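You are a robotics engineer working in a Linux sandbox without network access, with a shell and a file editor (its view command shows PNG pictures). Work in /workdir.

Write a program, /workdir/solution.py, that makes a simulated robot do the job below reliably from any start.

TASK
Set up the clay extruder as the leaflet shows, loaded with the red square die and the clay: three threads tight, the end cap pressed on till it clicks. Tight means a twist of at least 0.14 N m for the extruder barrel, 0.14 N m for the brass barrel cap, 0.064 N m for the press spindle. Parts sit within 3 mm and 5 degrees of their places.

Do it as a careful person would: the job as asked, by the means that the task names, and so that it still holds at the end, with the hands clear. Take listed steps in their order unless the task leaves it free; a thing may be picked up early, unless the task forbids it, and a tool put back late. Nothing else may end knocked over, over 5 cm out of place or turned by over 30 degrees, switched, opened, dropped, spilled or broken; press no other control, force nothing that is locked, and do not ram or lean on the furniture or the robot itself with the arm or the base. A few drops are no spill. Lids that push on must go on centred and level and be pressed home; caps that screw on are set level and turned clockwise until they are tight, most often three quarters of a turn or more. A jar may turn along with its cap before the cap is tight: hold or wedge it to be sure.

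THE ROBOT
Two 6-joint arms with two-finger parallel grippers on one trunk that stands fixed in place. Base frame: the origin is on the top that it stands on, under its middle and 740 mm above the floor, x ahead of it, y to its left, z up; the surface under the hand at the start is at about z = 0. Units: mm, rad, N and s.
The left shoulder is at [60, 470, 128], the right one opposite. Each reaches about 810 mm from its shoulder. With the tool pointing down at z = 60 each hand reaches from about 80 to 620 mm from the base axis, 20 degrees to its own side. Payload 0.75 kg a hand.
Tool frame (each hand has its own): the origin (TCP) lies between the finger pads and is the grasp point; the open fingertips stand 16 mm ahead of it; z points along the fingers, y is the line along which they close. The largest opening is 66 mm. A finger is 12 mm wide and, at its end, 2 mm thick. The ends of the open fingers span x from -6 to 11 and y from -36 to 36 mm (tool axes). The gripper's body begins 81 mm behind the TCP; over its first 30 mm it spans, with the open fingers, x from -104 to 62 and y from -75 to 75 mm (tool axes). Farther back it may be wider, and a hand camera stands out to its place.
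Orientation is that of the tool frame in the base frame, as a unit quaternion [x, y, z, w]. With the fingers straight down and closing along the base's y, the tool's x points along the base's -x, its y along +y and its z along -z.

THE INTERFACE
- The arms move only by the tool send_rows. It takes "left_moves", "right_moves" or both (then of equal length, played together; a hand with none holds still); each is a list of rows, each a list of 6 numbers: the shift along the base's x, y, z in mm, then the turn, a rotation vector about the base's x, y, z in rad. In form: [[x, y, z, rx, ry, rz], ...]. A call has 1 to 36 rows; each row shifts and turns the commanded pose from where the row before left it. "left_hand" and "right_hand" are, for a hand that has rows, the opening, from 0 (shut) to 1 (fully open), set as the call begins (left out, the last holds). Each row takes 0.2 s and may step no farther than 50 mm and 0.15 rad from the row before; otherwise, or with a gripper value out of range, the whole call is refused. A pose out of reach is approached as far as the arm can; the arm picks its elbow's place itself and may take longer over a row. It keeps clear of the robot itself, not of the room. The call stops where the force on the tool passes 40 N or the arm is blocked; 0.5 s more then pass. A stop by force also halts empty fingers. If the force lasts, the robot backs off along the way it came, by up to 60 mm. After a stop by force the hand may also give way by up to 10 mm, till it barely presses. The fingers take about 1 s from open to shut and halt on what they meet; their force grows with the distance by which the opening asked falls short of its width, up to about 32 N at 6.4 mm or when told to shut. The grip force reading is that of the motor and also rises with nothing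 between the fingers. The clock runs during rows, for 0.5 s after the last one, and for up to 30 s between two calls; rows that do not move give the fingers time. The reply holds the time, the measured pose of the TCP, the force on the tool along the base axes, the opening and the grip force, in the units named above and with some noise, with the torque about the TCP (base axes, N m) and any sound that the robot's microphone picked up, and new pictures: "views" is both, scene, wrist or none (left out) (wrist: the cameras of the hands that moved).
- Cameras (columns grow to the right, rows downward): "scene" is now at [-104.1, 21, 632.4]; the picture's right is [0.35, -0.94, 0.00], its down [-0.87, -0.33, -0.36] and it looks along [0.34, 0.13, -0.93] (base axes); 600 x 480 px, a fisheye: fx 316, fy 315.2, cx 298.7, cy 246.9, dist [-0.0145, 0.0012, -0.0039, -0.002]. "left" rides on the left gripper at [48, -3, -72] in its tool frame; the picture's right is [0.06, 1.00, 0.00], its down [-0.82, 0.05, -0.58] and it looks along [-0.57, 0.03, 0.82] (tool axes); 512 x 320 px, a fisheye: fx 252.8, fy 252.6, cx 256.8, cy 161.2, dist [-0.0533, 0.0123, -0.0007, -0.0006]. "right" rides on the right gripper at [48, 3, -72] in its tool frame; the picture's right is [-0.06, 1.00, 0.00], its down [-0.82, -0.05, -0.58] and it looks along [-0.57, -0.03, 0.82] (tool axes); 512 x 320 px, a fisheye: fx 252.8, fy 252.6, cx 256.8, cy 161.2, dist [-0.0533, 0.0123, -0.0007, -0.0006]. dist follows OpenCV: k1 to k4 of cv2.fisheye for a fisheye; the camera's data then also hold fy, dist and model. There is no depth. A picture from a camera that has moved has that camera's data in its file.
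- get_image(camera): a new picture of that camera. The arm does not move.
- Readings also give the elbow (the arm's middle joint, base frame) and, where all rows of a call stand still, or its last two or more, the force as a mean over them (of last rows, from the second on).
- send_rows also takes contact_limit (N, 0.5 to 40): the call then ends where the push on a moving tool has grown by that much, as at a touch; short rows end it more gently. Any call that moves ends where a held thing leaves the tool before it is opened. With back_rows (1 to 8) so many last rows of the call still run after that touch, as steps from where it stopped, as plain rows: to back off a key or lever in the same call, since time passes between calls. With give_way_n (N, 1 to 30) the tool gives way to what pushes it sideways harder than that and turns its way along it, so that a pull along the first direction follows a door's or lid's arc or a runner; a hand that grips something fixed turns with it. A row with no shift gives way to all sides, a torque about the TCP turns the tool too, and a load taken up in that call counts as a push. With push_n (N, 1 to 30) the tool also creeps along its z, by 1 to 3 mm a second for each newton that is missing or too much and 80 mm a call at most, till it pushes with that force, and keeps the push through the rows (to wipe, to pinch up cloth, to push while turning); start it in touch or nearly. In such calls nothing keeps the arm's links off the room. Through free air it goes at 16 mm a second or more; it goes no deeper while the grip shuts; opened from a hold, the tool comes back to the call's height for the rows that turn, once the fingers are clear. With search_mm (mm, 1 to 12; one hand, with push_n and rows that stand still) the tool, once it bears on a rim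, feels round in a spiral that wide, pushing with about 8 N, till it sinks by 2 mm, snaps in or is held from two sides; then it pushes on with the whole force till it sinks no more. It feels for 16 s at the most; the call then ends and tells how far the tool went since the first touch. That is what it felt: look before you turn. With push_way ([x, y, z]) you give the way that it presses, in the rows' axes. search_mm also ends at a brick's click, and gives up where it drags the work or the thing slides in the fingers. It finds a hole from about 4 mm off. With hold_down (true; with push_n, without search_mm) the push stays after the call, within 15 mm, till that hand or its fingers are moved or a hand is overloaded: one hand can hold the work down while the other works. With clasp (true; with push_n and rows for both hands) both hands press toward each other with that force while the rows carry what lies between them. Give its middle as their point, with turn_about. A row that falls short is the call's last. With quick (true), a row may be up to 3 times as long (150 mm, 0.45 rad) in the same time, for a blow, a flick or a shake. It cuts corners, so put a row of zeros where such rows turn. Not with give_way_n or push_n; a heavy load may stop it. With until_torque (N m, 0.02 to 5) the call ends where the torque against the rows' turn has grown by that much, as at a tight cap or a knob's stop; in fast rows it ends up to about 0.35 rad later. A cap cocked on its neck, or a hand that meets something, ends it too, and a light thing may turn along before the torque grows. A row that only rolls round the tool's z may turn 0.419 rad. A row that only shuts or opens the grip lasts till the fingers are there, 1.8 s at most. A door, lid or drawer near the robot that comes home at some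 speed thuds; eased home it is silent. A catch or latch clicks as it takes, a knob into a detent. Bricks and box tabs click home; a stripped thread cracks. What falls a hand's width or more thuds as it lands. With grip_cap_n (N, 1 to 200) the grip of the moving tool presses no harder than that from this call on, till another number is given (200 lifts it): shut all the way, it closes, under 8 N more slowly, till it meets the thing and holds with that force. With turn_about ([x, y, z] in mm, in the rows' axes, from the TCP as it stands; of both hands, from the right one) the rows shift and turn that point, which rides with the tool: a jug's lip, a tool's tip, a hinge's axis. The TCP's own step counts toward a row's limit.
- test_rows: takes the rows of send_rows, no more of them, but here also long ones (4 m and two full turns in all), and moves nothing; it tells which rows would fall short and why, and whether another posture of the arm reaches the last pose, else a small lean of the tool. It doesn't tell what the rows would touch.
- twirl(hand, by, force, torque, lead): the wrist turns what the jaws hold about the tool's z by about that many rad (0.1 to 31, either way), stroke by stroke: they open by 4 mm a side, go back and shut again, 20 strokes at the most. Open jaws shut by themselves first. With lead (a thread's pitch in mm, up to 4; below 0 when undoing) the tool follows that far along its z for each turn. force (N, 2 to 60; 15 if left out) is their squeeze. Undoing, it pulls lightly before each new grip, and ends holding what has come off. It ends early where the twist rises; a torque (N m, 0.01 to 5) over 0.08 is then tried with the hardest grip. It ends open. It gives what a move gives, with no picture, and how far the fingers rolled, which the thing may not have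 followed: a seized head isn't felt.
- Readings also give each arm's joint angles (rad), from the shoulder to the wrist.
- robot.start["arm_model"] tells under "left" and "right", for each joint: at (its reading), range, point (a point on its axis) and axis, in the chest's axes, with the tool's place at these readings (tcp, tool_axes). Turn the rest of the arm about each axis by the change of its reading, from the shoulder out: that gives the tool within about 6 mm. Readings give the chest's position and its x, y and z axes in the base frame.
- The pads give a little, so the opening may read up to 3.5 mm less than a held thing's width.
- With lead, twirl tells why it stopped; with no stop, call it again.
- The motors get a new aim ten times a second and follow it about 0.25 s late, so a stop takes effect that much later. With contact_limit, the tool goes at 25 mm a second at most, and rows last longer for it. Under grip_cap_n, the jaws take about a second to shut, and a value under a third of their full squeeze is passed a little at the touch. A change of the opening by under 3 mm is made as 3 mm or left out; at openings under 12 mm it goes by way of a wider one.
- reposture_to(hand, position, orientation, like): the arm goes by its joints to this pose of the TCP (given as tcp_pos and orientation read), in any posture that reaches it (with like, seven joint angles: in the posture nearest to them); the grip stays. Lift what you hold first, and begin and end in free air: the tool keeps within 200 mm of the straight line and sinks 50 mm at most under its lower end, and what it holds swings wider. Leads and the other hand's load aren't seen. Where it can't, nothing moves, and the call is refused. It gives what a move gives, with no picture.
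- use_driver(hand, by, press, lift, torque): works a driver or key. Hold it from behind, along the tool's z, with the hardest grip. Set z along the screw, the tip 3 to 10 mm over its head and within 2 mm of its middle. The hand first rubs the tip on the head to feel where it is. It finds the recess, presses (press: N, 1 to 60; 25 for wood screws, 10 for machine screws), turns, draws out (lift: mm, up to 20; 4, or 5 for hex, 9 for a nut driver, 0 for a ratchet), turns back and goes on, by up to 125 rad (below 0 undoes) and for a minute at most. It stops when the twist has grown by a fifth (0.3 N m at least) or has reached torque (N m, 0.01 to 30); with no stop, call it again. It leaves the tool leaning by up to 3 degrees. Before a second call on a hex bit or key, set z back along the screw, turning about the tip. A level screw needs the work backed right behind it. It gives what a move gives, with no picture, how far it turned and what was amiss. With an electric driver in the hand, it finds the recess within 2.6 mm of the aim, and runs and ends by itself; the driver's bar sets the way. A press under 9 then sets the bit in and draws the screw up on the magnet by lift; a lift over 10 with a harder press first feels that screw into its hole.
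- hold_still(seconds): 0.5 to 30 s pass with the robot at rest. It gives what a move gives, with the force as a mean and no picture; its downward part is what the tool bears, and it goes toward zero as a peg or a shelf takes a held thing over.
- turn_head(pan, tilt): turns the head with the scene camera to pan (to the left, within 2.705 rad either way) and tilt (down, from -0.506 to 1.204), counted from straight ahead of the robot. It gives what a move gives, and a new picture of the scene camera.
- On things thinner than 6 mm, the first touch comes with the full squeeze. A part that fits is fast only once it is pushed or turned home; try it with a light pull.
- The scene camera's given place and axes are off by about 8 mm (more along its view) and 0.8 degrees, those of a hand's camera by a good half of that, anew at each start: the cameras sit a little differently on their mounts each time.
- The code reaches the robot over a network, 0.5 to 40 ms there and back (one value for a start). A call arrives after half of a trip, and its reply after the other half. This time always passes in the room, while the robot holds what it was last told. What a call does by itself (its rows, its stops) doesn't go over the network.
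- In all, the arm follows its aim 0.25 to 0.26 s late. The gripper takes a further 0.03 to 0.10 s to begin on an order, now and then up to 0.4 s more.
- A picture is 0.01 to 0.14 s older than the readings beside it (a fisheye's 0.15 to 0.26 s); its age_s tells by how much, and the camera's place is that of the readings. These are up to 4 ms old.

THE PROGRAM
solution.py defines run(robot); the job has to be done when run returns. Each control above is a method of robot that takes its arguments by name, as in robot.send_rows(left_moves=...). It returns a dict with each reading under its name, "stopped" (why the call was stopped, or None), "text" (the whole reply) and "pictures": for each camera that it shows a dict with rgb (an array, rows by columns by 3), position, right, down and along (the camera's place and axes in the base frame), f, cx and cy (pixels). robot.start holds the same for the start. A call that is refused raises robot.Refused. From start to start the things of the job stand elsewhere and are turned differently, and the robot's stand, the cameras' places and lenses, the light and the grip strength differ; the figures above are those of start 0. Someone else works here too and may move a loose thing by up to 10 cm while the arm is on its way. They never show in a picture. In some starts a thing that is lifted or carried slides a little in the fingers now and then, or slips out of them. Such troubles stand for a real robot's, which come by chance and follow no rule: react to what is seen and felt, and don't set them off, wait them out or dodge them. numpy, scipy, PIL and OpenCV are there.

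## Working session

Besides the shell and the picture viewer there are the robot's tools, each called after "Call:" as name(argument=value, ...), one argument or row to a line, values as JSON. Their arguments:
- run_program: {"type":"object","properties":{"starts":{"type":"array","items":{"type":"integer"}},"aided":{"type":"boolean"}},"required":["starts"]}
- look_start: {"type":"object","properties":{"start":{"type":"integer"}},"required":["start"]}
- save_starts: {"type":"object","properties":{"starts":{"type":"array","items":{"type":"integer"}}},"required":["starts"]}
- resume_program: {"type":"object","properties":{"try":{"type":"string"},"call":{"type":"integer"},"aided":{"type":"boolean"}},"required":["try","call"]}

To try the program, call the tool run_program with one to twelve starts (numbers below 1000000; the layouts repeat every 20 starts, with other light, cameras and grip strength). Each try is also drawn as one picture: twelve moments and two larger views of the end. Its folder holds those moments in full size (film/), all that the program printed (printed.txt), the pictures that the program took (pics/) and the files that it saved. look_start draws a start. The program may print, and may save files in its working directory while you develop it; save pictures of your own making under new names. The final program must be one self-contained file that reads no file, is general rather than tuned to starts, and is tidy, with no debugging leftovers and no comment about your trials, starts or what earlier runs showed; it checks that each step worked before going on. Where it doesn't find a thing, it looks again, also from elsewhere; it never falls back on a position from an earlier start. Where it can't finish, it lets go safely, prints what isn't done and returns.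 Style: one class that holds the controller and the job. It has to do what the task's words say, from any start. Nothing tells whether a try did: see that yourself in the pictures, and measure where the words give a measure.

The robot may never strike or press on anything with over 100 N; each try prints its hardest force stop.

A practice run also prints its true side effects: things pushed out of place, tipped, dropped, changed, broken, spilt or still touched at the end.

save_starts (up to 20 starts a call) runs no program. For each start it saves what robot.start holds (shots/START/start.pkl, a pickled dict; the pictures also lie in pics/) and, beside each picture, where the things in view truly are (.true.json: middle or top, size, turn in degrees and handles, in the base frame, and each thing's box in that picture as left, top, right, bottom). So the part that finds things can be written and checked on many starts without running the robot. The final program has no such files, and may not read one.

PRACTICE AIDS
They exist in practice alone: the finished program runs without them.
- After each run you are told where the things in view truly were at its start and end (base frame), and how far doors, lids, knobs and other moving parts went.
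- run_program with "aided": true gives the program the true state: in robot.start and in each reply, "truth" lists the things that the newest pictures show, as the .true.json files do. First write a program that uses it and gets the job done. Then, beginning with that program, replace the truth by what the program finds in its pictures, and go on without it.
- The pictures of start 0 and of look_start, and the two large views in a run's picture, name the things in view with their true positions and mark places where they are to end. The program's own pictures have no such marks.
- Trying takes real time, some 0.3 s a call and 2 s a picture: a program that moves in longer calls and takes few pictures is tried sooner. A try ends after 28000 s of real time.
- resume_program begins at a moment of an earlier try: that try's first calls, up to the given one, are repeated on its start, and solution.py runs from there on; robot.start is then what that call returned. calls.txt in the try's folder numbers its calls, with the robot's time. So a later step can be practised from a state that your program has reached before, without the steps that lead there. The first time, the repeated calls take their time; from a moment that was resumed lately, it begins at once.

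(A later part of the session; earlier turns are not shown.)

```bash
cd /workdir/work && cat src/60_seeing.py
```

```text
    # -------- seeing

    def bare_view(self, arm):
        self.send(arm, [STILL], views='wrist')
        return make_view(self.reply['pictures'][arm.name])

    def hand_view(self, arm):
        """A picture by the hand's camera, with the fingers masked."""
        view = self.bare_view(arm)
        joints = self.posture(arm)
        keep = np.r_[np.ones(9), np.full(6, np.exp(-norm(joints - arm.seen_from) / 0.6))]
        arm.state, arm.seen_from = keep * arm.state, joints
        arm.cov = np.outer(keep, keep) * arm.cov + np.diag((1.01 - keep ** 2) * np.r_[np.zeros(9), LOCAL_ERROR] ** 2)
        view.eye, view.camera = arm, lambda state: self.tool(arm, joints, state) @ arm.mount
        view.mask |= finger_mask(view, arm.mount, self.opening(arm))
        return view

    def head_view(self, pan):
        """A picture by the head's camera, with the robot's own body masked."""
        self.reply = self.robot.turn_head(pan=pan, tilt=1.2)
        view = make_view(self.robot.get_image(camera='scene')['pictures']['scene'])
        view.eye, view.camera = self.head, lambda state: view.given @ twist(state)
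        back = inv(view.camera(self.head.state))
        for arm in self.arms:
            middles, radii = self.balls(arm, self.posture(arm), self.opening(arm))
            middles = apply(back, middles[0])
            sizes = view.focal[0] * (radii + 8) / norm(middles, axis=1)
            for pixel, size in zip(project(view, middles), sizes):
                cv2.circle(view.mask, (int(pixel[0]), int(pixel[1])), int(size), 1, -1)
            view.mask |= silhouette(view, back @ standing(*arm.shoulder[:2]), [tube(108, 0, 60)])
        view.mask |= silhouette(view, back, [tube(52, 0, 80)])
        return view

    @staticmethod
    def cover(view, things):
        """Masks things that are known."""
        for solids, where in things:
            view.mask |= silhouette(view, inv(view.camera(view.eye.state)) @ where, solids)

    def register(self, view, solids, where, doubt, reaches, others=()):
        """Fits solids at about a pose, and the camera's own state with them. The doubt is that of the pose."""
        size, back = len(view.eye.state), inv(view.camera(view.eye.state))
        level = standing(*where[:3, 3], yaw_of(where))
        tip = inv(level) @ where

        def place(state):
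            return inv(view.camera(state[:size])) @ level @ twist(state[size:]) @ tip

        cov = np.diag(np.r_[np.zeros(size), doubt] ** 2)
        cov[:size, :size] = view.eye.cov
        near = [(some, back @ at) for some, at in others if norm((at - where)[:2, 3]) < 220]
        result = fit(view, solids, place, np.r_[view.eye.state, np.zeros(6)], cov, reaches, near)
        result.pose, result.frame = level @ twist(result.state[size:]) @ tip, place(result.state)
        return result

    @staticmethod
    def learn(view, result):
        """Keeps what a good fit tells about the camera."""
        size = len(view.eye.state)
        view.eye.state, view.eye.cov = result.state[:size], result.cov[:size, :size]

    def fit_mount(self, arm):
        """Finds how the hand's camera sits, from the fingers' edges at three openings."""
        state, cov = np.zeros(6), np.diag([3, 3, 5, 0.005, 0.005, 0.005]) ** 2
        for opening in (40, 20, FULL_OPENING):
            self.set_fingers(arm, opening)
            view = self.bare_view(arm)
            result = fit(view, finger_edges(self.opening(arm)), lambda some: inv(nominal_mount(arm.side) @ twist(some)),
                         state, cov, (7, 4, 3, 2))
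            if result.found > 0.6:
                state, cov = result.state, result.cov
        arm.mount = nominal_mount(arm.side) @ twist(state)

    def sight_stand(self, view, reaches=(5, 3, 2, 2)):
        """Corrects the camera's state by the extruder as it stands. Tells whether that was seen."""
        result = self.register(view, self.stack(), self.stand, EXACT, reaches, self.things(skip=('stand',)))
        if result.found > 0.45:
            self.learn(view, result)
        return result.found > 0.45

    def viewpoints(self, arm, points, distances, floor):
        """Postures well above a height from which the hand's camera sees most of some points, best first."""
        target, back = np.mean(points, 0), inv(self.stand)
        azimuths = np.arctan2(*(target - arm.shoulder)[1::-1]) + span(1.6, 0.4)
        options = lattice(azimuths, (0, 0.25, 0.5, 0.75), distances)
        cameras = pose(target, pointing(options[:, 0], options[:, 1]) @ arm.mount[:3, :3] @ about(0, 0.2))
        cameras = cameras @ pose(np.outer(-options[:, 2], UP))
        joints = self.postures(arm, cameras @ inv(arm.mount))
        cost = awkwardness(joints) + options[:, 2] / 100
        obstacles = self.obstacles(arm) + [(TABLE, standing(z=floor))]
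        cost[self.clearance(arm, joints, FULL_OPENING, obstacles) < 40] = np.inf
        seen = np.isfinite(cost) * [np.mean(~hidden(self.stack(), apply(back, points), eye))
                                    for eye in apply(back, cameras[:, :3, 3])]
        cost[seen < 0.7 * seen.max()] = np.inf
        return joints[np.argsort(cost)[:np.isfinite(cost).sum()]]

    def look_round(self, arm, points, distances, count, floor=70):
        """Yields pictures of some points from postures that differ as much as can be."""
        self.park(self.other(arm))
        options, used = self.viewpoints(arm, points, distances, floor), []
        for _ in range(min(count, len(options))):
            novelty = np.min([norm(options - old, axis=1) for old in used], 0) if used else 0
            used.append(options[np.argmax(novelty - np.linspace(0, 0.5, len(options)))])
            try:
                self.travel(arm, used[-1])
            except RuntimeError:
                continue
            if self.opening(arm) < FULL_OPENING - 3:
                self.set_fingers(arm, FULL_OPENING)
            yield self.hand_view(arm)

    def calibrate(self, arm):
        """Learns how the hand's camera sits and, from the stand, the errors of the arm's readings."""
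        self.fit_mount(arm)
        seen = 0
        for view in self.look_round(arm, apply(self.stand, [(-90, 0, 10), (60, 0, 60)]), (210, 250, 290), 8):
            seen += self.sight_stand(view, (9, 7, 5, 3, 2, 2))
            if seen == 4:
                arm.calibrated = True
                return
        raise RuntimeError(f'the {arm.name} hand does not see the stand')

    def measure(self, view, name, doubt):
        """Corrects a thing's place by a hand's picture. Tells whether it was seen there."""
        thing, others = KINDS[name], self.things(skip=(name,))
        result = self.register(view, thing.solids, self.places[name], doubt, (4, 3, 2, 2), others)
        if result.found > 0.4 and name in ('die', 'wheel', 'spindle') and upright(result.pose):
            result = self.register(view, thing.solids, self.turned_right(view, thing, result), doubt, (3, 2, 2), others)
        if result.found > 0.5:
            self.learn(view, result)
            self.places[name] = result.pose
        return result.found > 0.5

    @staticmethod
    def turned_right(view, thing, result):
        """The fitted pose, turned so that the thing's hole or hexagon lies on the picture's edges."""
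        yaws, shifts = span(np.pi / thing.folds, 0.04), lattice(span(0.4, 0.4), span(0.4, 0.4), [0])
        frames = result.frame @ pose(turn=about(2, yaws))
        scores = sum(np.array([shift_scores(view, frame, [solid], shifts, 0.8, [(thing.solids, frame)]).max()
                               for frame in frames]) for solid in thing.solids if solid.kind != 'tube')
        return result.pose @ standing(yaw=yaws[scores.argmax()])

    # -------- finding things

    def possible(self, thing, points):
        """Tells at which points a thing may be. None has fallen where the head sees what it saw at first."""
        fine = room(self.body() + [(LEAFLET_GROUND, self.leaflet)], points) > (16 if thing.fallen else 4)
        if thing.fallen:
            first, last = self.overviews[0], self.overviews[-1]
            pixels = project(last, apply(inv(last.camera(self.head.state)), points))
            fine &= read_at(changed(first.tones, last.tones) | last.mask, pixels, 1) > 0
        return fine

    def distrust(self, name, where):
        """What speaks against a thing's pose: that it was taken to be so before, and was not."""
        return 0.15 * sum(other == name and alike(old, where) for other, old in self.refuted)

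    def seek(self, view, name):
        """Where a thing is on the table by its colour and its edges, or None. It may lie if it has been upset."""
        best, least = None, 0.75
        for thing in variants(name, name in self.upset):
            for peak in colour_peaks(view, thing, self.possible, 4):
                result = self.register(view, thing.solids, peak, on_table(name, peak, 4), (4, 3, 2, 2))
                colour = colour_score(view, result.frame, thing)
                score = result.found + 0.6 * colour - self.distrust(name, result.pose)
                if colour > 0.2 and score > least:
                    best, least = result.pose, score
        return best

    def note(self, view, names):
        """Notes the places of those of the things that a picture shows. Gives the names of the others.

        What is known is masked, but a part that has been upset is also sought on the stand and on the block.
        """
        bare = view.mask
        for name in list(names):
            known = [*names, 'stand', 'block'] if name in self.upset else names
            view.mask, view.flows = bare.copy(), {}
            self.cover(view, self.things(skip=known) + [(self.stack()[len(STAND):], self.stand)])
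            where = self.seek(view, name)
            if where is not None and room(self.things(skip=[*known, 'spindle']), where[:3, 3] + 4 * UP) > 0:
                self.put(name, where)
                names = [other for other in names if other != name]
        return names

    def recognise(self, view, name, middle):
        """The pose of a part that stands or lies any way round at about a point, on other things too, or None."""
        others, best, least = self.things(skip=(name,)), None, 0
        reach = np.hypot(breadth(name), KINDS[name].height / 2) + 12
        lifts = [0] + [lift for lift in (6, 30) if room(others, np.r_[middle[:2], lift]) < reach]
        for thing in variants(name, True):
            for yaw, lift in lattice(np.add.outer(thing.yaws[::2], thing.flips).ravel(), lifts):
                guess = standing(*middle[:2], lift, yaw) @ thing.rest
                result = self.register(view, thing.solids, guess, on_table(name, guess, 10), (6, 4, 3, 2), others)
                for _ in range(2 * (lift > 0 and result.found > 0.35)):
                    result = self.register(view, thing.solids, result.pose, on_table(name, guess, 3), (6, 4, 2), others)
                score = (result.merit + result.found + 0.1 * upright(guess) - 0.1 * (lift > 0)
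                         - 0.03 * self.unrest(name, result.pose) - self.distrust(name, result.pose))
                if result.found > 0.55 and score > least and colour_score(view, result.frame, thing) > 0.1:
                    best, least = result.pose, score
        return best

    def sunk(self, name, where):
        """How far a pose would have to be raised, for the thing to rest on the table or on what is there."""
        lifts = span(8, 0.5)
        points = apply(where, outline(KINDS[name].solids, UP, 3)[0]) + lifts[:, None, None] * UP
        inside = room(self.things(skip=(name,)) + [(TABLE, pose())], points).min(1) < -1.25
        return lifts[inside].max(initial=-8) + 1.5

    def unrest(self, name, where):
        """By how many mm a pose misses that the thing bears on something and, if perched, touches another thing."""
        gap = room(self.things(skip=(name,)), apply(where, outline(KINDS[name].solids, UP, 3)[0])).min()
        return abs(self.sunk(name, where)) + perched(name, where) * np.clip(gap, 0, 10)

    def identify(self, name):
        """Looks closely at a part that has been upset, to see where it is and which way up."""
        middle = apply(self.places[name], KINDS[name].height / 2 * UP)
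        arms = sorted(self.arms, key=lambda arm: -arm.side * middle[1])
        looks = (self.look_round(arm, [middle + 8 * UP], (130, 160, 200, 250), 2, 2 * middle[2]) for arm in arms)
        for view in chain.from_iterable(looks):
            self.sight_stand(view)
            where = self.recognise(view, name, middle)
            if where is not None:
                return self.put(name, self.handiest(name, where) if tip_of(where) > 3 else where)
        self.forget(name)
        raise RuntimeError(f'the {name} is not where it seemed to be')

    def put(self, name, where):
        """Notes a loose thing's place; the spindle goes with its block till it is drawn out."""
        if perched(name, where):
            where = raised(where, np.clip(self.sunk(name, where), -2, 2))
        elif upright(where):
            where = grounded(where)
        self.places[name] = where
        self.first_places.setdefault(name, self.places[name])
        if name == 'block' and self.spindle_in_block:
            self.places['spindle'] = raised(self.places[name], SPINDLE_IN_BLOCK)

    def forget(self, name):
        """Drops the place of a thing that was not seen there, unless it is fast on the extruder."""
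        if name not in self.fastened and self.wound.get(name, 0) < 0.9 * TURN:
            self.wound.pop(name, None)
            self.upset.add(name)
            self.refuted.append((name, self.places.pop(name)))
        if name == 'block' and self.spindle_in_block:
            del self.places['spindle']

    def find_leaflet(self, view):
        """The pose at which the leaflet's sheet best covers what is white."""
        white = view.tones[..., 0] > np.median(table_tones(view)[..., 0]) + 0.25
        paper = np.where(view.mask, 0.4, cv2.morphologyEx(white.astype(np.uint8), cv2.MORPH_CLOSE, np.ones((7, 7))))
        back = inv(view.camera(self.head.state))
        sheet = apply(LEAFLET_FACE, lattice(np.linspace(-60, 360, 29), np.linspace(-270, 270, 37), [0]))
        inside = distance([LEAFLET_SHEET], apply(inv(LEAFLET_FACE), sheet)) < 0.1
        best = np.array([600.0, 0.0, 0.0])
        for steps in ((32, 60, 0.12), (8, 12, 0.03), (2, 3, 0.01)):
            options = best + lattice(*(span(5 * step, step) for step in steps))
            points = np.array([apply(back @ standing(x, y, 0, yaw), sheet) for x, y, yaw in options])
            best = options[(read_at(paper, project(view, points)) @ (2.0 * inside - 1)).argmax()]
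        return standing(best[0], best[1], 0, best[2])

    def survey(self):
        """Finds the stand and the loose things with the head's camera. What is hidden now keeps its place."""
        names = self.loose()
        for pan in (0.0, 0.6, -0.6):
            view = self.head_view(pan)
            if not pan:
                self.overviews[1:] = [view]
            if self.stand is None:
                self.leaflet = self.find_leaflet(view)
                found = self.seek(view, 'stand')
                self.stand = None if found is None else grounded(found)
            if self.stand is not None:
                self.sight_stand(view, (3, 2, 2))
                names = self.note(view, names)
            if not self.missing():
                break
        if self.stand is None:
            raise RuntimeError('the stand is not seen')

    def loose(self):
        """The things that should be on the table by themselves."""
        others = ['stand', *self.fitted] + ['spindle'] * self.spindle_in_block
        return [name for name in KINDS if name not in others and not self.mounted(name)]

    def missing(self):
        return [name for name in self.loose() if name not in self.places]

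    def search(self):
        """Looks for missing things with the hands' cameras: where they were, behind the extruder, and all over."""
        before = [self.first_places[name][:3, 3] for name in self.missing() if name in self.first_places]
        behind = self.stand[:3, 3] * (1 + 110 / norm(self.stand[:3, 3]))
        for target in [*before, behind, *lattice((400, 220, 60), (150, -150, 330, -330), [0])]:
            for arm in sorted(self.arms, key=lambda some: -some.side * target[1])[:1 + (target is behind)]:
                if any(name not in self.fitted and name not in self.places for name in ORDER):
                    for view in self.look_round(arm, [target], (260, 300), 1):
                        self.sight_stand(view)
                        self.note(view, self.missing())
```

```bash
cd /workdir/work && cat src/70_handling.py
```

```text
    # -------- choosing grasps

    def pick_costs(self, arm, name, tools, opening):
        """What it costs to come down to each tool pose and to lift the part from there."""
        joints = np.array([self.postures(arm, backed(tools, share * (headroom(name) + 15))) for share in (0, 0.5, 1)])
        costs = awkwardness(joints).max(0)
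        for posture in arm.shunned:
            costs += 12 * np.exp(-(norm(joints[0] - posture, axis=1) / 0.25) ** 2)
        fine = np.isfinite(costs)
        if fine.any():
            obstacles = self.obstacles(arm, (name,))
            gaps = np.min([self.clearance(arm, some[fine], opening, obstacles) for some in joints], 0)
            costs[fine] += np.where(gaps > 1, 0.04 * np.maximum(12 - gaps, 0) ** 2, np.inf)
        return costs

    def seat_yaws(self, name):
        """The turns that a part may have on the extruder."""
        if name == 'wheel' and 'spindle' in self.fitted:
            return yaw_of(self.fitted['spindle']) + TURN / 12 + np.arange(6) * TURN / 6
        return np.linspace(0, TURN, {'tray': 2, 'die': 4}.get(name, 72), endpoint=False)

    def nearest_yaw(self, name, yaw):
        return yaw + min(wrap(self.seat_yaws(name) - yaw), key=abs)

    def seat_costs(self, arm, name, grasp, yaws):
        """What it costs to fit a part that is held so, for each turn of the part."""
        joints = np.array([self.postures(arm, self.stand @ where(name, yaws) @ grasp) for where in (resting, entering)])
        costs = awkwardness(joints).max(0)
        fine = np.isfinite(costs)
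        if fine.any():
            obstacles = self.obstacles(arm, (name,) if name == 'tray' else (name, 'stand'))
            gaps = np.min([self.clearance(arm, some[fine], STEPS[name].width + 10, obstacles) for some in joints], 0)
            costs[fine] += np.where(gaps > 2, 0.02 * np.maximum(12 - gaps, 0) ** 2, np.inf)
        return costs

    def fitting_costs(self, arm, name, tilt, azimuths):
        """What it costs to fit a part that is gripped from each azimuth; a thread needs room to turn."""
        costs = self.seat_costs(arm, name, grasp_of(STEPS[name], 0, tilt), np.linspace(0, TURN, 72, endpoint=False))
        turned = np.round((azimuths[:, None] + self.seat_yaws(name)) / TURN * 72).astype(int) % 72
        return costs[turned].min(1) + (25 / max(np.isfinite(costs).sum() - 8, 0.01) if STEPS[name].pitch else 0)

    def spots(self, arm, name, lean):
        """Poses (spots by turns) at which a part can be set aside, clear of everything, and what they cost."""
        turns = pose(turn=about(2, ASIDE_TURNS)) @ tipped(name, lean)
        size = breadth(name) + KINDS[name].height / 2 * np.sin(lean)
        if name in BYSTANDERS:
            return self.first_places[name] @ turns[None], 20 * abs(wrap(ASIDE_TURNS))
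        if name == 'spindle' and not lean:
            return raised(self.places['block'] @ turns[None], SPINDLE_IN_BLOCK), 0
        points = lattice(np.arange(120, 460, 20), span(400, 20), [0])
        extruder = [tube(85, 0, 250)] + TRAY_LANE * ('tray' not in self.fitted)
        spare = room(self.obstacles(arm, (name,)) + [(extruder, self.stand)], points + 4 * UP) - size
        crowding = 0.002 * np.maximum(55 - spare, 0) ** 2 + 100 * (spare < 12)
        order, chosen = crowding + abs(points[:, 1]) / 150, []
        for _ in range(16):
            chosen.append(order.argmin())
            order[norm(points - points[chosen[-1]], axis=1) < 45] = np.inf
        return pose(points[chosen])[:, None] @ turns, crowding[chosen, None]

    def aside_costs(self, arm, name, spots, grasp, width):
        """What it costs to set a part that is held so at each of the poses that spots gives."""
        places, crowding = spots
        costs = self.pick_costs(arm, name, places.reshape(-1, 4, 4) @ grasp, min(width + 14, FULL_OPENING))
        return costs.reshape(len(places), -1) + crowding

    def standing_grasps(self, arm, name, to_fit):
        """The width of a standing part, its grasps and what they cost, if asked with the cost of fitting it."""
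        step = STEPS[name]
        azimuths = np.linspace(0, TURN, step.ways or 24, endpoint=False)
        holds = lattice(TILTS, [0] if to_fit else np.unique(step.behind * np.arange(3)))
        costs = np.repeat(tilt_cost(holds[:, 0]) + holds[:, 1] / 100, len(azimuths))
        if to_fit:
            costs += np.concatenate([self.fitting_costs(arm, name, tilt, azimuths) for tilt in TILTS])
        return step.width, np.concatenate([grasp_of(step, azimuths, tilt, ahead) for tilt, ahead in holds]), costs

    def righting_grasps(self, arm, name, tip, lean):
        """The width of a fallen part, grasps from either end and what it costs to turn it to a lean with each."""
        (height, width), spots = FALLS[name].holds[0], self.spots(arm, name, lean)
        azimuths, tilts = lattice((0, np.pi), RIGHTING_TILTS).T
        grasps = lying_grasps(name, tip, height, azimuths, tilts)
        later = [self.aside_costs(arm, name, spots, grasp, width).min()
                 + (np.pi - tip_of(tipped(name, lean) @ grasp)) ** 2 for grasp in grasps]
        return width, grasps, tilts ** 2 + later

    def plans(self, name, arms, places, to_fit=True):
        """Yields the best way to pick a part at each of some poses that are all tipped alike.

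        If it has fallen, the plan tells at what lean it is to be let go again.
        """
        tip = lying_tip(name, places[0])
        if not tip:
            lean, options = None, [(arm, *self.standing_grasps(arm, name, to_fit)) for arm in arms]
        elif to_fit:
            lean = FALLS[name].leans[tip]
            options = [(arm, *self.righting_grasps(arm, name, tip, lean)) for arm in arms]
        else:
            lean, options = tip, [(arm, *some) for arm in arms for some in shifting_grasps(name, tip)]
        for where in places:
            best = Record(cost=100.0, arm=None, lean=lean, over=45 if tip else headroom(name))
            for arm, width, grasps, later in options:
                grasps, later = grasps[later < best.cost], later[later < best.cost]
                later = later + 0.05 * abs(self.postures(arm, where @ grasps) - self.posture(arm))[:, 5]
                for spare, extra in ((18, 0), (9, 0.6), (5, 6)):
                    opening = min(width + spare, FULL_OPENING)
                    costs = self.pick_costs(arm, name, where @ grasps, opening) + later + extra
                    if (costs < best.cost).any():
                        best.arm, best.width, best.grasp = arm, width, grasps[costs.argmin()]
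                        best.cost, best.opening = costs.min(), opening
            yield best

    def plan(self, name, arms, to_fit=True):
        return next(self.plans(name, arms, [self.places[name]], to_fit))

    def handiest(self, name, where):
        """A round part that stands on its head may be taken to have any turn: the one at which it is best gripped."""
        places = where @ pose(turn=about(2, ASIDE_TURNS[:12]))
        return places[np.argmin([plan.cost for plan in self.plans(name, self.arms, places)])]

    def choose(self, name, arms, to_fit):
        """The best plan that the robot's own body allows."""
        for _ in range(20):
            plan = self.plan(name, arms, to_fit)
            if plan.arm is None:
                break
            arm, tool = plan.arm, self.places[name] @ plan.grasp
            above, plan.posture = self.postures(arm, np.array([backed(tool, plan.over + 15), backed(tool, -2)]))
            self.park(self.other(arm))
            if not self.falls_short(arm, [*self.leg(arm, self.posture(arm), above, 80), plan.posture]):
                return plan
            arm.shunned.append(plan.posture)
        if name in self.upset and len(arms) > 1:
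            self.forget(name)
        raise RuntimeError(f'the {name} cannot be gripped where it stands')

    # -------- picking and carrying

    def hover(self, arm, tool, highest, lowest):
        """Goes over a tool pose, as high between two heights as the arm reaches."""
        stops = self.postures(arm, np.array([backed(tool, height) for height in np.linspace(highest, lowest, 6)]))
        gaps = self.clearance(arm, stops, self.opening(arm), self.obstacles(arm), self.load(arm))
        fine = within_range(stops) & (gaps > min(gaps[-1], 10) - 1)
        self.travel(arm, stops[fine.argmax() if fine.any() else -1])

    def examine(self, arm, name, doubt):
        """Measures by the hand's camera where a part is."""
        view, mounted = self.hand_view(arm), self.mounted(name)
        subject = 'block' if name == 'spindle' and self.spindle_in_block else name
        self.sight_stand(view)
        doubt = on_extruder(name) if mounted else on_table(subject, self.places[subject], doubt)
        if not self.measure(view, subject, doubt):
            self.forget(subject)
            raise RuntimeError(f'the {name} is not where it was')
        if not mounted:
            self.put(subject, self.places[subject])
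        if subject != name and not self.measure(view, name, IN_BLOCK):
            self.spindle_in_block = False
            self.forget(name)
            raise RuntimeError('the spindle is not in its block')

    def close_on(self, arm, name, width):
        self.set_fingers(arm, 0, grip_cap_n=STEPS[name].force)
        if not -5 < self.opening(arm) - width < 3:
            raise RuntimeError(f'the fingers did not close on the {name}')

    def take(self, name, to_fit):
        """Grips a part, choosing the grasp anew as the part is measured ever better. Gives the arm."""
        plan = self.choose(name, self.arms, to_fit)
        arm = plan.arm
        try:
            for height, doubt in ((55 if plan.lean is None else 5, 8), (0, 3)):
                self.set_fingers(arm, FULL_OPENING if height else plan.opening)
                self.hover(arm, self.places[name] @ plan.grasp, plan.over + height, plan.over)
                self.examine(arm, name, doubt)
                plan = self.choose(name, [arm], to_fit)
            tool = self.places[name] @ plan.grasp
            self.set_fingers(arm, plan.opening)
            if norm(row_between(tool, self.tool(arm))[3:]) > 0.15:
                self.hover(arm, tool, plan.over, plan.over)
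            self.settle(arm, backed(tool, plan.over), tolerance=1.2)
            self.glide(arm, self.line(arm, backed(tool, 1.5), 6))
            self.settle(arm, tool, tolerance=1.2 if plan.lean is None else 2)
            self.close_on(arm, name, plan.width)
        except RuntimeError:
            arm.shunned.append(plan.posture)
            raise
        uncentred = untwist(inv(self.tool(arm)) @ tool) * (1, 0, 1, 0, 1, 1)
        arm.held, arm.grip, arm.width, arm.lean = name, twist(uncentred) @ inv(plan.grasp), plan.width, plan.lean
        del self.places[name]
        self.upset -= {name} if plan.lean is None else set()
        self.spindle_in_block &= name != 'spindle'
        return arm

    def pick(self, name, to_fit):
        arm = self.take(name, to_fit)
        self.rise(arm, 45 if name == 'spindle' else 25, 6)
        return arm

    def check_grip(self, arm):
        """Measures how the part lies in the fingers. Gives the picture, with the part masked.

        A part can slide the way it falls and pivot between the pads. Its apparent size tells little, so the fit
        may also shift it along the line of sight, and that shift is dropped.
        """
        view, thing = self.hand_view(arm), KINDS[arm.held]
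        fall, sight, middle = -self.tool(arm)[2, :3], PINCH - arm.mount[:3, 3], pose(PINCH)
        blockers = [(self.stack(), inv(view.camera(arm.state)) @ self.stand)]

        def held(state):
            return pose(state[6] * fall) @ middle @ twist(state) @ inv(middle) @ arm.grip

        def place(state):
            return inv(arm.mount) @ pose(state[7] * sight) @ held(state)

        def guess(doubt, reaches):
            return fit(view, thing.solids, place, np.zeros(8), np.diag(doubt) ** 2, reaches, blockers)

        same = guess([0.2, 0.5, 0.2, 0.006, 0.006, 0.015, 0.2, 0.015], (3, 2, 2))
        slid = guess([0.3, 0.6, 0.3, 0.02, 0.13, 0.04, 4, 0.015], (6, 4, 3, 2, 2))
        result = slid if slid.merit > same.merit + 0.04 else same
        if result.found < 0.5:
            knocked = guess([3, 1, 3, 0.03, 0.25, 0.06, 4, 0.015], (6, 4, 3, 2, 2))
            result = knocked if knocked.merit > result.merit + 0.1 else result
        if result.found > 0.35:
            arm.grip = held(result.state)
        elif arm.held not in self.upset:
            self.upset.add(arm.held)
            raise RuntimeError(f'the {arm.held} is not seen in the fingers')
        view.mask |= grown(silhouette(view, place(result.state), thing.solids), 3)
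        return view

    def carry(self, arm, goal):
        """Carries the held part to a pose in the stand's axes, correcting by the hand's camera on the way down."""
        goal = self.stand @ goal
        self.hover(arm, goal @ inv(arm.grip), 30, 0)
        self.sight_stand(self.check_grip(arm))
        self.glide(arm, self.line(arm, raised(goal, 1.5) @ inv(arm.grip), 6))
        for _ in range(2):
            self.sight_stand(self.check_grip(arm))
            self.settle(arm, goal @ inv(arm.grip), arm.grip[:3, 3], 1.5)

    def bring(self, arm):
        """Carries the held part to where its fitting begins. Gives its turn there, or None if the hand can't fit it."""
        name = arm.held
        self.check_grip(arm)
        yaws = self.seat_yaws(name)
        costs = self.seat_costs(arm, name, inv(arm.grip), yaws)
        if STEPS[name].pitch:
            strokes = self.strokes(arm, name, resting(name) @ inv(arm.grip), yaws)
            costs += 2 * abs(strokes - 0.75 * strokes.max())
        if not np.isfinite(costs.min()):
            return None
        self.carry(arm, entering(name, yaws[costs.argmin()]))
        return yaws[costs.argmin()]

    def let_go(self, arm, where):
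        """Opens the fingers on a part that has been set at a pose in the stand's axes, and lifts the hand off it."""
        name = arm.held
        self.relax(arm)
        self.set_fingers(arm, max(self.opening(arm), arm.width) + 14)
        arm.held, self.places[name] = None, self.stand @ where
        self.rise(arm, headroom(name) + 15)

    def free_spot(self, arm):
        """Where to set the held part aside: well clear of everything, and so that a hand can go on with it."""
        name, spots = arm.held, self.spots(arm, arm.held, arm.lean or 0)
        alike_turns = len(ASIDE_TURNS) if upright(settled(name, spots[0][0, 0])) else 3
        costs = self.aside_costs(arm, name, spots, inv(arm.grip), self.opening(arm)).reshape(-1, alike_turns)
        fine = costs.min(1) < 100
        if not fine.any():
            raise RuntimeError(f'there is no free place for the {name}')
        places = spots[0].reshape(-1, alike_turns, 4, 4)[fine, costs[fine].argmin(1)]
        plans = self.plans(name, self.arms, [settled(name, place) for place in places])
        return places[np.argmin(costs[fine].min(1) + [min(plan.cost, 20) for plan in plans])]

    def set_aside(self, arm):
        """Sets the held part on a free spot of the table, or the spindle back into its block."""
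        name, goal = arm.held, inv(self.stand) @ self.free_spot(arm)
        rims = [BLOCK.high] * (name == 'spindle' and not arm.lean)
        self.carry(arm, raised(goal, rims[0] - goal[2, 3] + 10 if rims else 10))
        if rims:
            if not self.measure(self.check_grip(arm), 'block', on_table('block', self.places['block'], 4)):
                raise RuntimeError('the block is not where it was')
            goal[:2, 3] = (inv(self.stand) @ self.places['block'])[:2, 3]
        if not self.lower(arm, goal, rims) and self.held_at(arm)[2, 3] > goal[2, 3] + 12:
            raise RuntimeError(f'the {name} does not go down')
        self.spindle_in_block |= bool(rims)
        self.let_go(arm, goal if rims else settled(name, goal))
```

```bash
cd /workdir/work && cat src/80_fitting.py
```

```text
    # -------- fitting

    def held_at(self, arm):
        """The held part's pose in the stand's axes."""
        return inv(self.stand) @ self.tool(arm) @ arm.grip

    def holding_at(self, arm, places, yaws):
        """The postures that give the held part these places and turns in the stand's axes."""
        return self.postures(arm, self.stand @ pose(places, about(2, yaws)) @ inv(arm.grip))

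    def descend(self, arm, goal, first, last, rub=False):
        """Tells the soft arm to take the held part from one height to another over a pose in the stand's axes.

        What stops the part is pressed gently by that, and with rub the hand then goes round in a small circle.
        """
        places = np.outer(np.r_[first, np.linspace(first, last, 2 + int(abs(first - last) / 1.5))], UP)
        if rub:
            places = np.vstack([places, np.c_[ngon(10, 2.5), np.full(10, last)], last * UP])
        self.follow(arm, self.postures(arm, self.stand @ pose(places - goal[2, 3] * UP) @ goal @ inv(arm.grip)))
        return self.held_at(arm)[2, 3]

    def pass_rim(self, arm, goal, rim, turns):
        """Feels for the way past an edge, a little aside or turned if need be. Gives the pose that fits, or None."""
        for trial, offset in enumerate(PECKS):
            tried = pose(offset) @ goal @ standing(yaw=turns[trial // 2 % len(turns)])
            if self.descend(arm, tried, rim + 2.5, rim - 4, trial > 0) < max(rim - 2, goal[2, 3] + 1.3):
                return tried
        return None

    def lower(self, arm, goal, rims):
        """Sets the held part down at a pose in the stand's axes, past the edges at these heights.

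        Tells whether it got there. A thread may stay on its edge, since it drops in as it is turned.
        """
        rest = goal[2, 3]
        if rims:
            over = self.stand @ raised(goal, rims[0] + 2.5 - rest) @ inv(arm.grip)
            self.glide(arm, self.line(arm, over, 2))
            self.settle(arm, over, arm.grip[:3, 3])
        for rim in [rim for rim in rims if rim > rest + 1.5]:
            passed = self.pass_rim(arm, goal, rim, (0,) if rim == rims[0] else (0, 0.3, -0.3, 0))
            if passed is None and rim > rest + 4:
                return False
            goal = goal if passed is None else pose(goal[:3, 3], passed[:3, :3])
        for rub in (False, True):
            if self.descend(arm, goal, self.held_at(arm)[2, 3], rest - 4, rub) < rest + 3:
                break
        if rims and rims[0] < rest + 10:
            self.check_grip(arm)
        return self.is_down(arm, goal)

    def is_down(self, arm, goal):
        """Tells whether the held part is at a pose in the stand's axes, so that it may be let go."""
        at, play = self.held_at(arm), 2 if arm.held == 'spindle' else 8
        level = at[:3, 2] @ goal[:3, 2] > np.cos(0.15)
        return level and norm((at - goal)[:2, 3]) < play and at[2, 3] < goal[2, 3] + 3.3

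    def slide(self, arm, yaw):
        """Slides the held tray into the stand's tunnel as far as the back wall. Tells whether it got there."""
        start, seat = self.held_at(arm)[0, 3], resting('tray')[:3, 3]
        if start < seat[0] - 30:
            front = (inv(self.held_at(arm)) @ pose(self.held_at(arm)[:3, 3] + (65, 0, 0)))[:3, 3]
            mouth = self.stand @ standing(seat[0] - 64, 0, seat[2] + 4, yaw) @ inv(arm.grip)
            self.glide(arm, self.line(arm, mouth, 4))
            self.settle(arm, mouth, apply(arm.grip, front))
            start = self.held_at(arm)[0, 3]
        for end in (max(start, seat[0] - 46), seat[0] + 2.5):
            places = np.linspace((start, 0, seat[2] + 4), (end, 0, seat[2] + 3), 2 + int((end - start) / 3))
            self.follow(arm, self.holding_at(arm, places, yaw))
            start = self.held_at(arm)[0, 3]
            if start < end - 7:
                return False
        self.follow(arm, self.holding_at(arm, np.linspace(places[-1], seat + (2, 0, -3), 4), yaw))
        return True

    def strokes(self, arm, name, tool, yaws):
        """How far clockwise a hand can follow a part from each turn; tool is its pose at the turn 0."""
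        turns = np.linspace(TURN, 0, 72, endpoint=False)
        joints = self.postures(arm, self.stand @ pose(turn=about(2, turns)) @ tool)
        fine = within_range(joints, 0.1)
        fine[fine] = self.clearance(arm, joints[fine], STEPS[name].width + 14, self.obstacles(arm, ('stand',))) > 10
        firsts = np.round(-np.asarray(yaws) / TURN * 72).astype(int)
        return np.maximum(np.cumprod(fine[(firsts[:, None] + np.arange(72)) % 72], 1).sum(1) - 1, 0) * TURN / 72

    def regrip(self, arm, height):
        """Opens the fingers, swings back round the part and grips it anew. Gives its turn and the next stroke."""
        name, step = arm.held, STEPS[arm.held]
        self.relax(arm)
        self.set_fingers(arm, step.width + 14)
        yaws, holds = self.seat_yaws(name), [grasp_of(step, 0, tilt) for tilt in TILTS]
        strokes = np.array([self.strokes(arm, name, raised(hold, height), yaws) for hold in holds])
        best = np.argmax(strokes.max(1) - 0.7 * tilt_cost(np.array(TILTS)))
        yaw, stroke, arm.grip = yaws[strokes[best].argmax()], strokes[best].max(), inv(holds[best])
        back = self.holding_at(arm, height * UP, yaw - np.linspace(stroke, 0, 2 + int(stroke / 0.17)))
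        back = back[abs(back - self.posture(arm)).sum(1).argmin():]
        self.glide(arm, np.vstack([self.line(arm, self.tool(arm, back[0]), 6), back]))
        self.settle(arm, self.tool(arm, back[-1]), tolerance=1.2)
        self.close_on(arm, name, step.width)
        return yaw, stroke

    def screw(self, arm, yaw):
        """Turns the held part clockwise, stroke by stroke, until it is tight.

        Where the thread's end is due or a twist has been felt, it goes in small steps, till the twist has
        grown well beyond what is needed.
        """
        name, step, small = arm.held, STEPS[arm.held], 0.08
        length = (step.rest - step.seat) / step.pitch * TURN
        stroke = self.strokes(arm, name, resting(name) @ inv(arm.grip), [yaw])[0]
        turned, wary_till, felt = self.wound.get(name, 0.0), 0.0, [FREE_TWIST] * 3

        def height(angle):
            return step.rest - step.pitch * np.minimum(angle, length) / TURN

        while turned < length + 1.5 * TURN:
            self.wound[name] = min(turned, length - 1.2)
            if stroke < small / 2:
                yaw, stroke = self.regrip(arm, height(turned))
            wary = turned < wary_till or turned > length - 1.2
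            reach = min(stroke, small if wary else min(length - turned - 1.1, 1.5))
            turns = np.linspace(0, reach, 2 + int(reach / 0.085))[1:]
            path = self.holding_at(arm, np.outer(height(turned + turns) - 4 * (turned < 1), UP), yaw - turns)
            if self.follow(arm, path, **({} if wary else {'until_torque': 0.2})):
                turned += max(wrap(yaw - yaw_of(self.held_at(arm))), small)
                stroke, wary_till = 0.0, turned + 0.6
                continue
            yaw, stroke, turned = yaw - reach, stroke - reach, turned + reach
            felt.append(self.reply[arm.name + '_wrist_torque'][2])
            excess = np.array(felt[-5:]) - np.percentile(felt, 40) - step.twist_needed
            self.trace(arm, name, turned, felt, excess)
            if wary and (excess[-1] > 0.17 or (excess > 0.06).sum() >= 3):
                return
        raise RuntimeError(f'the {name} does not get tight')

    def press(self, arm):
        """Presses the held end cap down, harder and harder, till its click is heard."""
        posture = self.posture(arm)
        for force in (10, 14, 18, 23, 28):
            self.follow(arm, [posture], ease=4, push=force)
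            if arm.held in self.fastened:
                return
        raise RuntimeError('the end cap does not click')

    def shows_colour(self, view, name):
        """Tells a die or clay that was lost from its empty seat, whose edges look alike, by the colour of its top."""
        if name not in self.upset or name not in ('die', 'clay'):
            return True
        points = apply(inv(self.stand) @ self.places[name], np.c_[ngon(12, 12.5), np.full(12, KINDS[name].height)])
        camera = inv(self.stand) @ view.camera(view.eye.state)
        like = read_at(likeness(view, KINDS[name]), project(view, apply(inv(camera), points))[None])[0]
        free = ~hidden(self.stack(), points, camera[:3, 3])
        return (like[free] > 0.1).sum() > 0.7 * free.sum()

    def suppose_on_extruder(self, name, yaw=0.0):
        """Notes a lost part as having fallen into its place, which is then looked at."""
        height = STEPS[name].rest if name in FASTENED else STEPS[name].seat
        self.places[name] = self.stand @ standing(*resting(name)[:2, 3], height, self.nearest_yaw(name, yaw))

    def inspect(self, arm, name):
        """Looks at how a part sits on the extruder, from elsewhere too if need be, and notes it as fitted if it is."""
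        points = outline(KINDS[name].solids, UP, 6)[0]
        points = apply(self.places[name], points[points[:, 2] > KINDS[name].height - 2.5])
        looks = (self.look_round(some, points, (130, 170, 220, 280), 3) for some in (arm, self.other(arm)))
        for view in chain.from_iterable(looks):
            self.sight_stand(view)
            if self.measure(view, name, on_extruder(name)) and self.shows_colour(view, name):
                break
        else:
            self.forget(name)
            raise RuntimeError(f'the {name} is not seen on the extruder')
        seen = inv(self.stand) @ self.places[name]
        yaw = self.nearest_yaw(name, yaw_of(seen))
        seat = standing(*resting(name)[:2, 3], STEPS[name].seat, yaw)
        off = untwist(inv(seat) @ seen)
        self.trace2(arm, name, off)
        askew = off[2] > 5 or name in ('tray', 'die') and (abs(off) > (1.8, 1.8, 3.2, 0.06, 0.06, 0.05)).any()
        if not askew and (name in self.fastened or name not in FASTENED):
            self.fitted[name] = seen if name == 'tray' else seat @ standing(yaw=off[5])
            del self.places[name]

    def install(self, arm, yaw):
        """Fits the held part, which is at its entry or already on the extruder, lets go and looks at it."""
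        name, step = arm.held, STEPS[arm.held]
        if name not in self.wound:
            if not (self.slide(arm, yaw) if name == 'tray' else self.lower(arm, resting(name, yaw), step.rims)):
                raise RuntimeError(f'the {name} does not go in')
        if step.pitch:
            self.screw(arm, yaw)
            self.fastened.add(name)
        if name == 'end cap':
            self.press(arm)
        self.let_go(arm, standing(*resting(name)[:2, 3], step.seat, yaw_of(self.held_at(arm))))
        self.inspect(arm, name)
```

```bash
cd /workdir/work && cat src/20_things.py
```

```text
# ---------------------------------------------------------------- the things

def kind(solids, patch, colour, spread, folds=0):
    """A thing as it stands on the table.

    patch is the solid that shows its colour: brightness, red and blue as logarithms against the table.
    folds is its rotational symmetry (0: round).
    """
    yaws = [0.0] if patch.kind == 'tube' else span(min(np.pi / folds, TURN / 4), TURN / 36)
    return Record(solids=solids, patch=[patch], colour=colour, spread=spread, folds=folds, rest=pose(),
                  height=max(solid.high for solid in solids), level=0.3 * patch.low + 0.7 * patch.high,
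                  yaws=yaws, flips=[0.0], fallen=False)


STAND = ([box(-110.2, 59.2, -61.6, 61.6, 0, 8), box(-25.4, 23.8, 27.5, 37.7, 8, 50),
          box(-25.4, 23.8, -37.7, -27.5, 8, 50), box(35, 42.6, -25.8, 25.8, 8, 21),
          tube(41, 50, 60, 12.8), tube(22.8, 60, 68, 18.7)]
         + [prism(ngon(6, 6, TURN / 12, middle), 8, 11.8) for middle in lattice((-96.1, 46.2), (-49.2, 49.2))])
TRAY = [prism(rounded(65, 25, 5), 0, 18, sharp=False), mark(rounded(62.5, 22.5, 3), 18)]
DIE = tube(17.75, 0, 18)
WHEEL = [prism(ngon(16, np.tile([25.7, 28.8], 8)), 0, 14, sharp=False), mark(ngon(6, 6.05, TURN / 4), 14)]
SPINDLE = [tube(5, 1.5, 50.1), tube(10.7, 50.1, 65.4), prism(ngon(6, 5.6), 65.4, 79.8), tube(3.4, 79.8, 88.6)]
BLOCK = box(-30, 30, -30, 30, 0, 32)
SPINDLE_IN_BLOCK = 6.0
IN_BLOCK = (0.4, 0.4, 0.2, 0.03, 0.03, 0.1)
LEAFLET_LEAN = np.arctan2(145, 265)
LEAFLET_FACE = pose((-86, 0, 0), about(1, LEAFLET_LEAN - TURN / 4))
LEAFLET_SHEET = box(0, 302, -210, 210, -1, 0)
LEAFLET_GROUND = [box(-95, 600, -225, 225, -1, 300)]

KINDS = {
    'stand': kind(STAND, STAND[0], (-0.36, -0.44, -0.02), (0.3, 0.16, 0.12), folds=1),
    'tray': kind(TRAY, TRAY[0], (0.4, -0.05, 0.11), (0.16, 0.07, 0.08), folds=2),
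    'block': kind([BLOCK], BLOCK, (0.1, 0.13, -0.19), (0.25, 0.06, 0.08), folds=4),
    'cap': kind([tube(28.8, 1, 14.9), tube(15.85, 14.9, 36, 6.4), mark(ngon(36, 24.3), 1)], tube(28, 0, 15),
                (-0.35, 0.17, -0.62), (0.3, 0.09, 0.17)),
    'wheel': kind(WHEEL, tube(27, 0, 14), (-0.72, -0.05, 0.14), (0.22, 0.07, 0.09), folds=2),
    'barrel': kind([tube(27.7, 1, 11, 23), tube(23.15, 11, 88, 18.2)], tube(17.5, 88, 88),
                   (-0.72, -0.04, 0.11), (0.3, 0.07, 0.09)),
    'clay': kind(bevelled(17.6, 50, 2), tube(17.5, 0, 49), (-0.15, 0.37, -0.09), (0.25, 0.08, 0.07)),
    'die': kind(bevelled(18, 18, 1) + [mark(ngon(4, 9.2), 18)], DIE, (-0.17, 0.65, 0.04), (0.27, 0.16, 0.07), folds=4),
    'round die': kind([DIE], DIE, (-0.15, -0.28, 0.45), (0.27, 0.11, 0.14)),
    'triangle die': kind([DIE], DIE, (0.0, 0.1, -0.58), (0.25, 0.07, 0.16)),
    'piston': kind(bevelled(18.1, 12.2, 1) + bevelled(7, 32.2, 1.5, 10.7), tube(18.1, 0, 12),
                   (0.36, -0.05, 0.11), (0.2, 0.07, 0.08)),
    'end cap': kind([tube(10, 1, 13.5), mark(ngon(20, 8), 15.5), mark(ngon(12, 3.6), 1)], tube(10, 0, 14),
                    (-0.11, 0.51, -0.17), (0.25, 0.11, 0.07)),
    'spindle': kind(SPINDLE, SPINDLE[1], (-0.2, -0.04, 0.1), (0.35, 0.06, 0.07), folds=6),
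}


def fall_of(leans, *holds):
    """How a part may lie once it has fallen, and how it is turned back.

    leans gives for each angle (degrees) by which it may lie tipped the angle at which the hand lets it go again.
    holds are heights on its axis where it can be gripped, each with its width there; it is turned by the first.
    """
    return Record(leans={np.radians(tip): np.radians(lean) for tip, lean in leans.items()}, holds=holds)


FALLS = {
    'die': fall_of({90: 40}, (9, 36)),
    'barrel': fall_of({93.3: 17, 180: 105}, (52, 46.3), (26, 46.3), (76, 46.3)),
    'clay': fall_of({90: 14}, (33, 35), (14, 35)),
    'piston': fall_of({120: 46, 90: 30}, (6, 36.2)),
    'cap': fall_of({121: 48, 180: 125}, (8, 57.6)),
    'spindle': fall_of({84: 0, 0: 0}, (58, 21.4), (32, 10)),
    'end cap': fall_of({90: 33, 180: 115}, (7.5, 20)),
}
GLEAM, GLEAM_SPREAD = (0.1, -0.08, 0.16), (1.0, 0.07, 0.055)


def tipped(name, tip):
    """A part's pose when it is tipped so far and touches the table, with its middle over the origin."""
    turned = pose(turn=about(1, tip)) @ standing(z=-KINDS[name].height / 2)
    return raised(turned, -apply(turned, outline(KINDS[name].solids, UP, 2)[0])[:, 2].min()) if tip else pose()


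def lying_tip(name, where):
    """Of the angles by which a part may be tipped on the table, the one that is nearest to a pose."""
    return 0.0 if upright(where) else min(FALLS[name].leans, key=lambda tip: abs(tip - tip_of(where)) + (tip == 0))


def perched(name, where):
    """Tells whether a thing in this pose would need more than the table to rest on."""
    tip = lying_tip(name, where)
    return abs(tip - tip_of(where)) > 0.06 or where[2, 3] > tipped(name, tip)[2, 3] + 3


def settled(name, where):
    """The pose into which a part rocks when it is let go on the table at a lean."""
    tips = [tip for tip in FALLS[name].leans if tip < tip_of(where) + 0.1] if name in FALLS else []
    after = standing(yaw=yaw_of(where)) @ tipped(name, max(tips, default=0))
    pivot = min(outline(KINDS[name].solids, UP, 2)[0], key=lambda point: where[2, :3] @ point)
    return pose((apply(where, pivot) - apply(after, pivot)) * (1, 1, 0)) @ after


def variants(name, upset):
    """The kinds of thing that a part may be on the table. Steel that has fallen mirrors the table but for a gleam."""
    if name != 'spindle':
        yield KINDS[name]
    for tip in FALLS[name].leans if upset and name in FALLS else ():
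        thing = Record(**{**vars(KINDS[name]), 'patch': KINDS[name].solids, 'rest': tipped(name, tip), 'fallen': True})
        thing.level = apply(thing.rest, thing.height / 2 * UP)[2]
        if 0 < tip < 3:
            thing.yaws, thing.flips = span(TURN / 4, TURN / 36), [0.0, np.pi]
        if name in ('barrel', 'spindle'):
            thing.patch, thing.colour, thing.spread = [tube(breadth(name) / 2, 0, thing.height)], GLEAM, GLEAM_SPREAD
        yield thing


def on_table(name, where, doubt):
    """How doubtful the pose of a loose thing is that is within about so many mm of a pose."""
    yaw = 0.25 if name == 'wheel' else 0.1 if KINDS[name].folds or not upright(where) else 1e-4
    if perched(name, where):
        return doubt, doubt, 3, 0.002 + 0.08 * where[2, 2] ** 2, 0.08, yaw
    return (doubt, doubt, 0.2, 0.002, 0.002, yaw) if upright(where) else (doubt, doubt, 0.4, 0.002, 0.01, yaw)


def on_extruder(name):
    """How doubtful the pose of a part is that has been set on the extruder."""
    if name == 'tray':
        return 4, 2, 0.3, 0.005, 0.005, 0.04
    return 0.5, 0.5, {'die': 3, 'wheel': 6}.get(name, 0.7), 0.015, 0.015, 0.1 if KINDS[name].folds else 1e-4


def breadth(name):
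    """How far a thing reaches from its axis."""
    return norm(outline(KINDS[name].solids, UP, 16)[0][:, :2], axis=1).max()


def step_of(tips, width, force, rims, rest, seat, ways=0, behind=0.0, pitch=0.0, twist_needed=0.0):
    """How a part is gripped and fitted.

    tips: height of the fingertips above its foot; ways: the number of ways round to grip it (0: any);
    behind: how far behind its middle it is gripped. The heights of its foot on the extruder: rims, where it
    can bear on an edge on its way down; rest, where the hand sets it down; seat, where it ends.
    """
    return Record(tips=tips, width=width, force=force, rims=rims, rest=rest, seat=seat, ways=ways, behind=behind,
                  pitch=pitch, twist_needed=twist_needed)


STEPS = {
    'tray': step_of(10.5, 50, 28, [8], 8, 8, ways=2, behind=32),
    'die': step_of(9, 36, 32, [68], 61, 60),
    'barrel': step_of(60, 46.3, 32, [68], 66, 60, pitch=2, twist_needed=0.14),
    'clay': step_of(36, 35, 5, [148], 114, 78),
    'piston': step_of(15, 14, 32, [148], 133, 128),
    'cap': step_of(19, 31.7, 32, [148], 145, 139, pitch=2, twist_needed=0.14),
    'spindle': step_of(51, 21.4, 32, [175], 174, 162, pitch=3, twist_needed=0.064),
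    'wheel': step_of(3.5, 56, 28, [251, 242], 228, 228, ways=8),
    'end cap': step_of(4.2, 20, 28, [251], 244.5, 242.5),
}
ORDER = tuple(STEPS)
BYSTANDERS = ('round die', 'triangle die')
STEPS.update(dict.fromkeys(BYSTANDERS, STEPS['die']))
TILTS = (0.0, 0.13, 0.26, 0.39, 0.52, -0.26, -0.45)
RIGHTING_TILTS = (-0.55, -0.38, -0.2, 0.0, 0.3, 0.55, 0.75, 0.95)
ASIDE_TURNS = np.linspace(0, TURN, 24, endpoint=False)
TRAY_SEAT, TRAY_SLIDE = -30.3, 84.0
TRAY_LANE = [box(-195, -100, -42, 42, 0, 100)]
TABLE = [box(-2000, 2000, -2000, 2000, -100, 0)]
BEYOND_WORK_AREA = [box(-900, 900, -900, -630, 0, 900), box(440, 900, -900, 900, 0, 900),
                    box(320, 440, -900, 900, 0, 120)]
TABLE_POINTS = lattice(np.arange(40, 480, 8), np.arange(-440, 440, 8), [0])
EXACT = (0.15, 0.15, 0.15, 0.001, 0.001, 0.001)
FASTENED = ('barrel', 'cap', 'spindle', 'end cap')
FREE_TWIST = 0.06
PECKS = np.vstack([np.zeros((2, 3)), np.c_[ngon(5, 1.8)[[0, 2, 4, 1, 3]], np.zeros(5)]])


def resting(name, yaw=0.0):
    """Where the hand sets a part down, in the stand's axes, for one turn or many."""
    return pose((TRAY_SEAT * (name == 'tray'), 0, STEPS[name].rest), about(2, yaw))


def entering(name, yaw=0.0):
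    """Where a part's fitting begins."""
    return pose(((TRAY_SEAT - TRAY_SLIDE) * (name == 'tray'), 0, STEPS[name].rims[0] + 6), about(2, yaw))


def lying_grasps(name, tip, height, azimuths, tilts, above=0.0):
    """Tool poses in a fallen part's axes that grip it at a height of its axis, or so far above that."""
    lying = tipped(name, tip)
    return inv(lying) @ pose(apply(lying, height * UP) + above * UP, pointing(azimuths, tilts)) @ pose(-PINCH - 2.5 * UP)


def shifting_grasps(name, tip):
    """Yields widths, grasps and their costs for taking a fallen part away from what it lies against.

    The hand may lean to either side, and it may grip a short roll by its ends.
    """
    azimuths, tilts, rolls = lattice((0, np.pi), span(0.5, 0.25), span(0.6, 0.2)).T
    for height, width in FALLS[name].holds:
        grasps = pose(turn=about(2, rolls)) @ lying_grasps(name, tip, height, azimuths, tilts)
        yield width, grasps, tilts ** 2 + 4 * rolls ** 2
    if name in ('die', 'clay', 'end cap') and tip < 2:
        length, (azimuths, tilts) = KINDS[name].height, lattice((-TURN / 4, TURN / 4), span(0.8, 0.2)).T
        yield length, lying_grasps(name, tip, length / 2, azimuths, tilts, breadth(name) - 9), 1 + tilts ** 2


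def headroom(name):
    """How far over its grasp the hand clears a part."""
    return KINDS[name].height - STEPS[name].tips + 10
```

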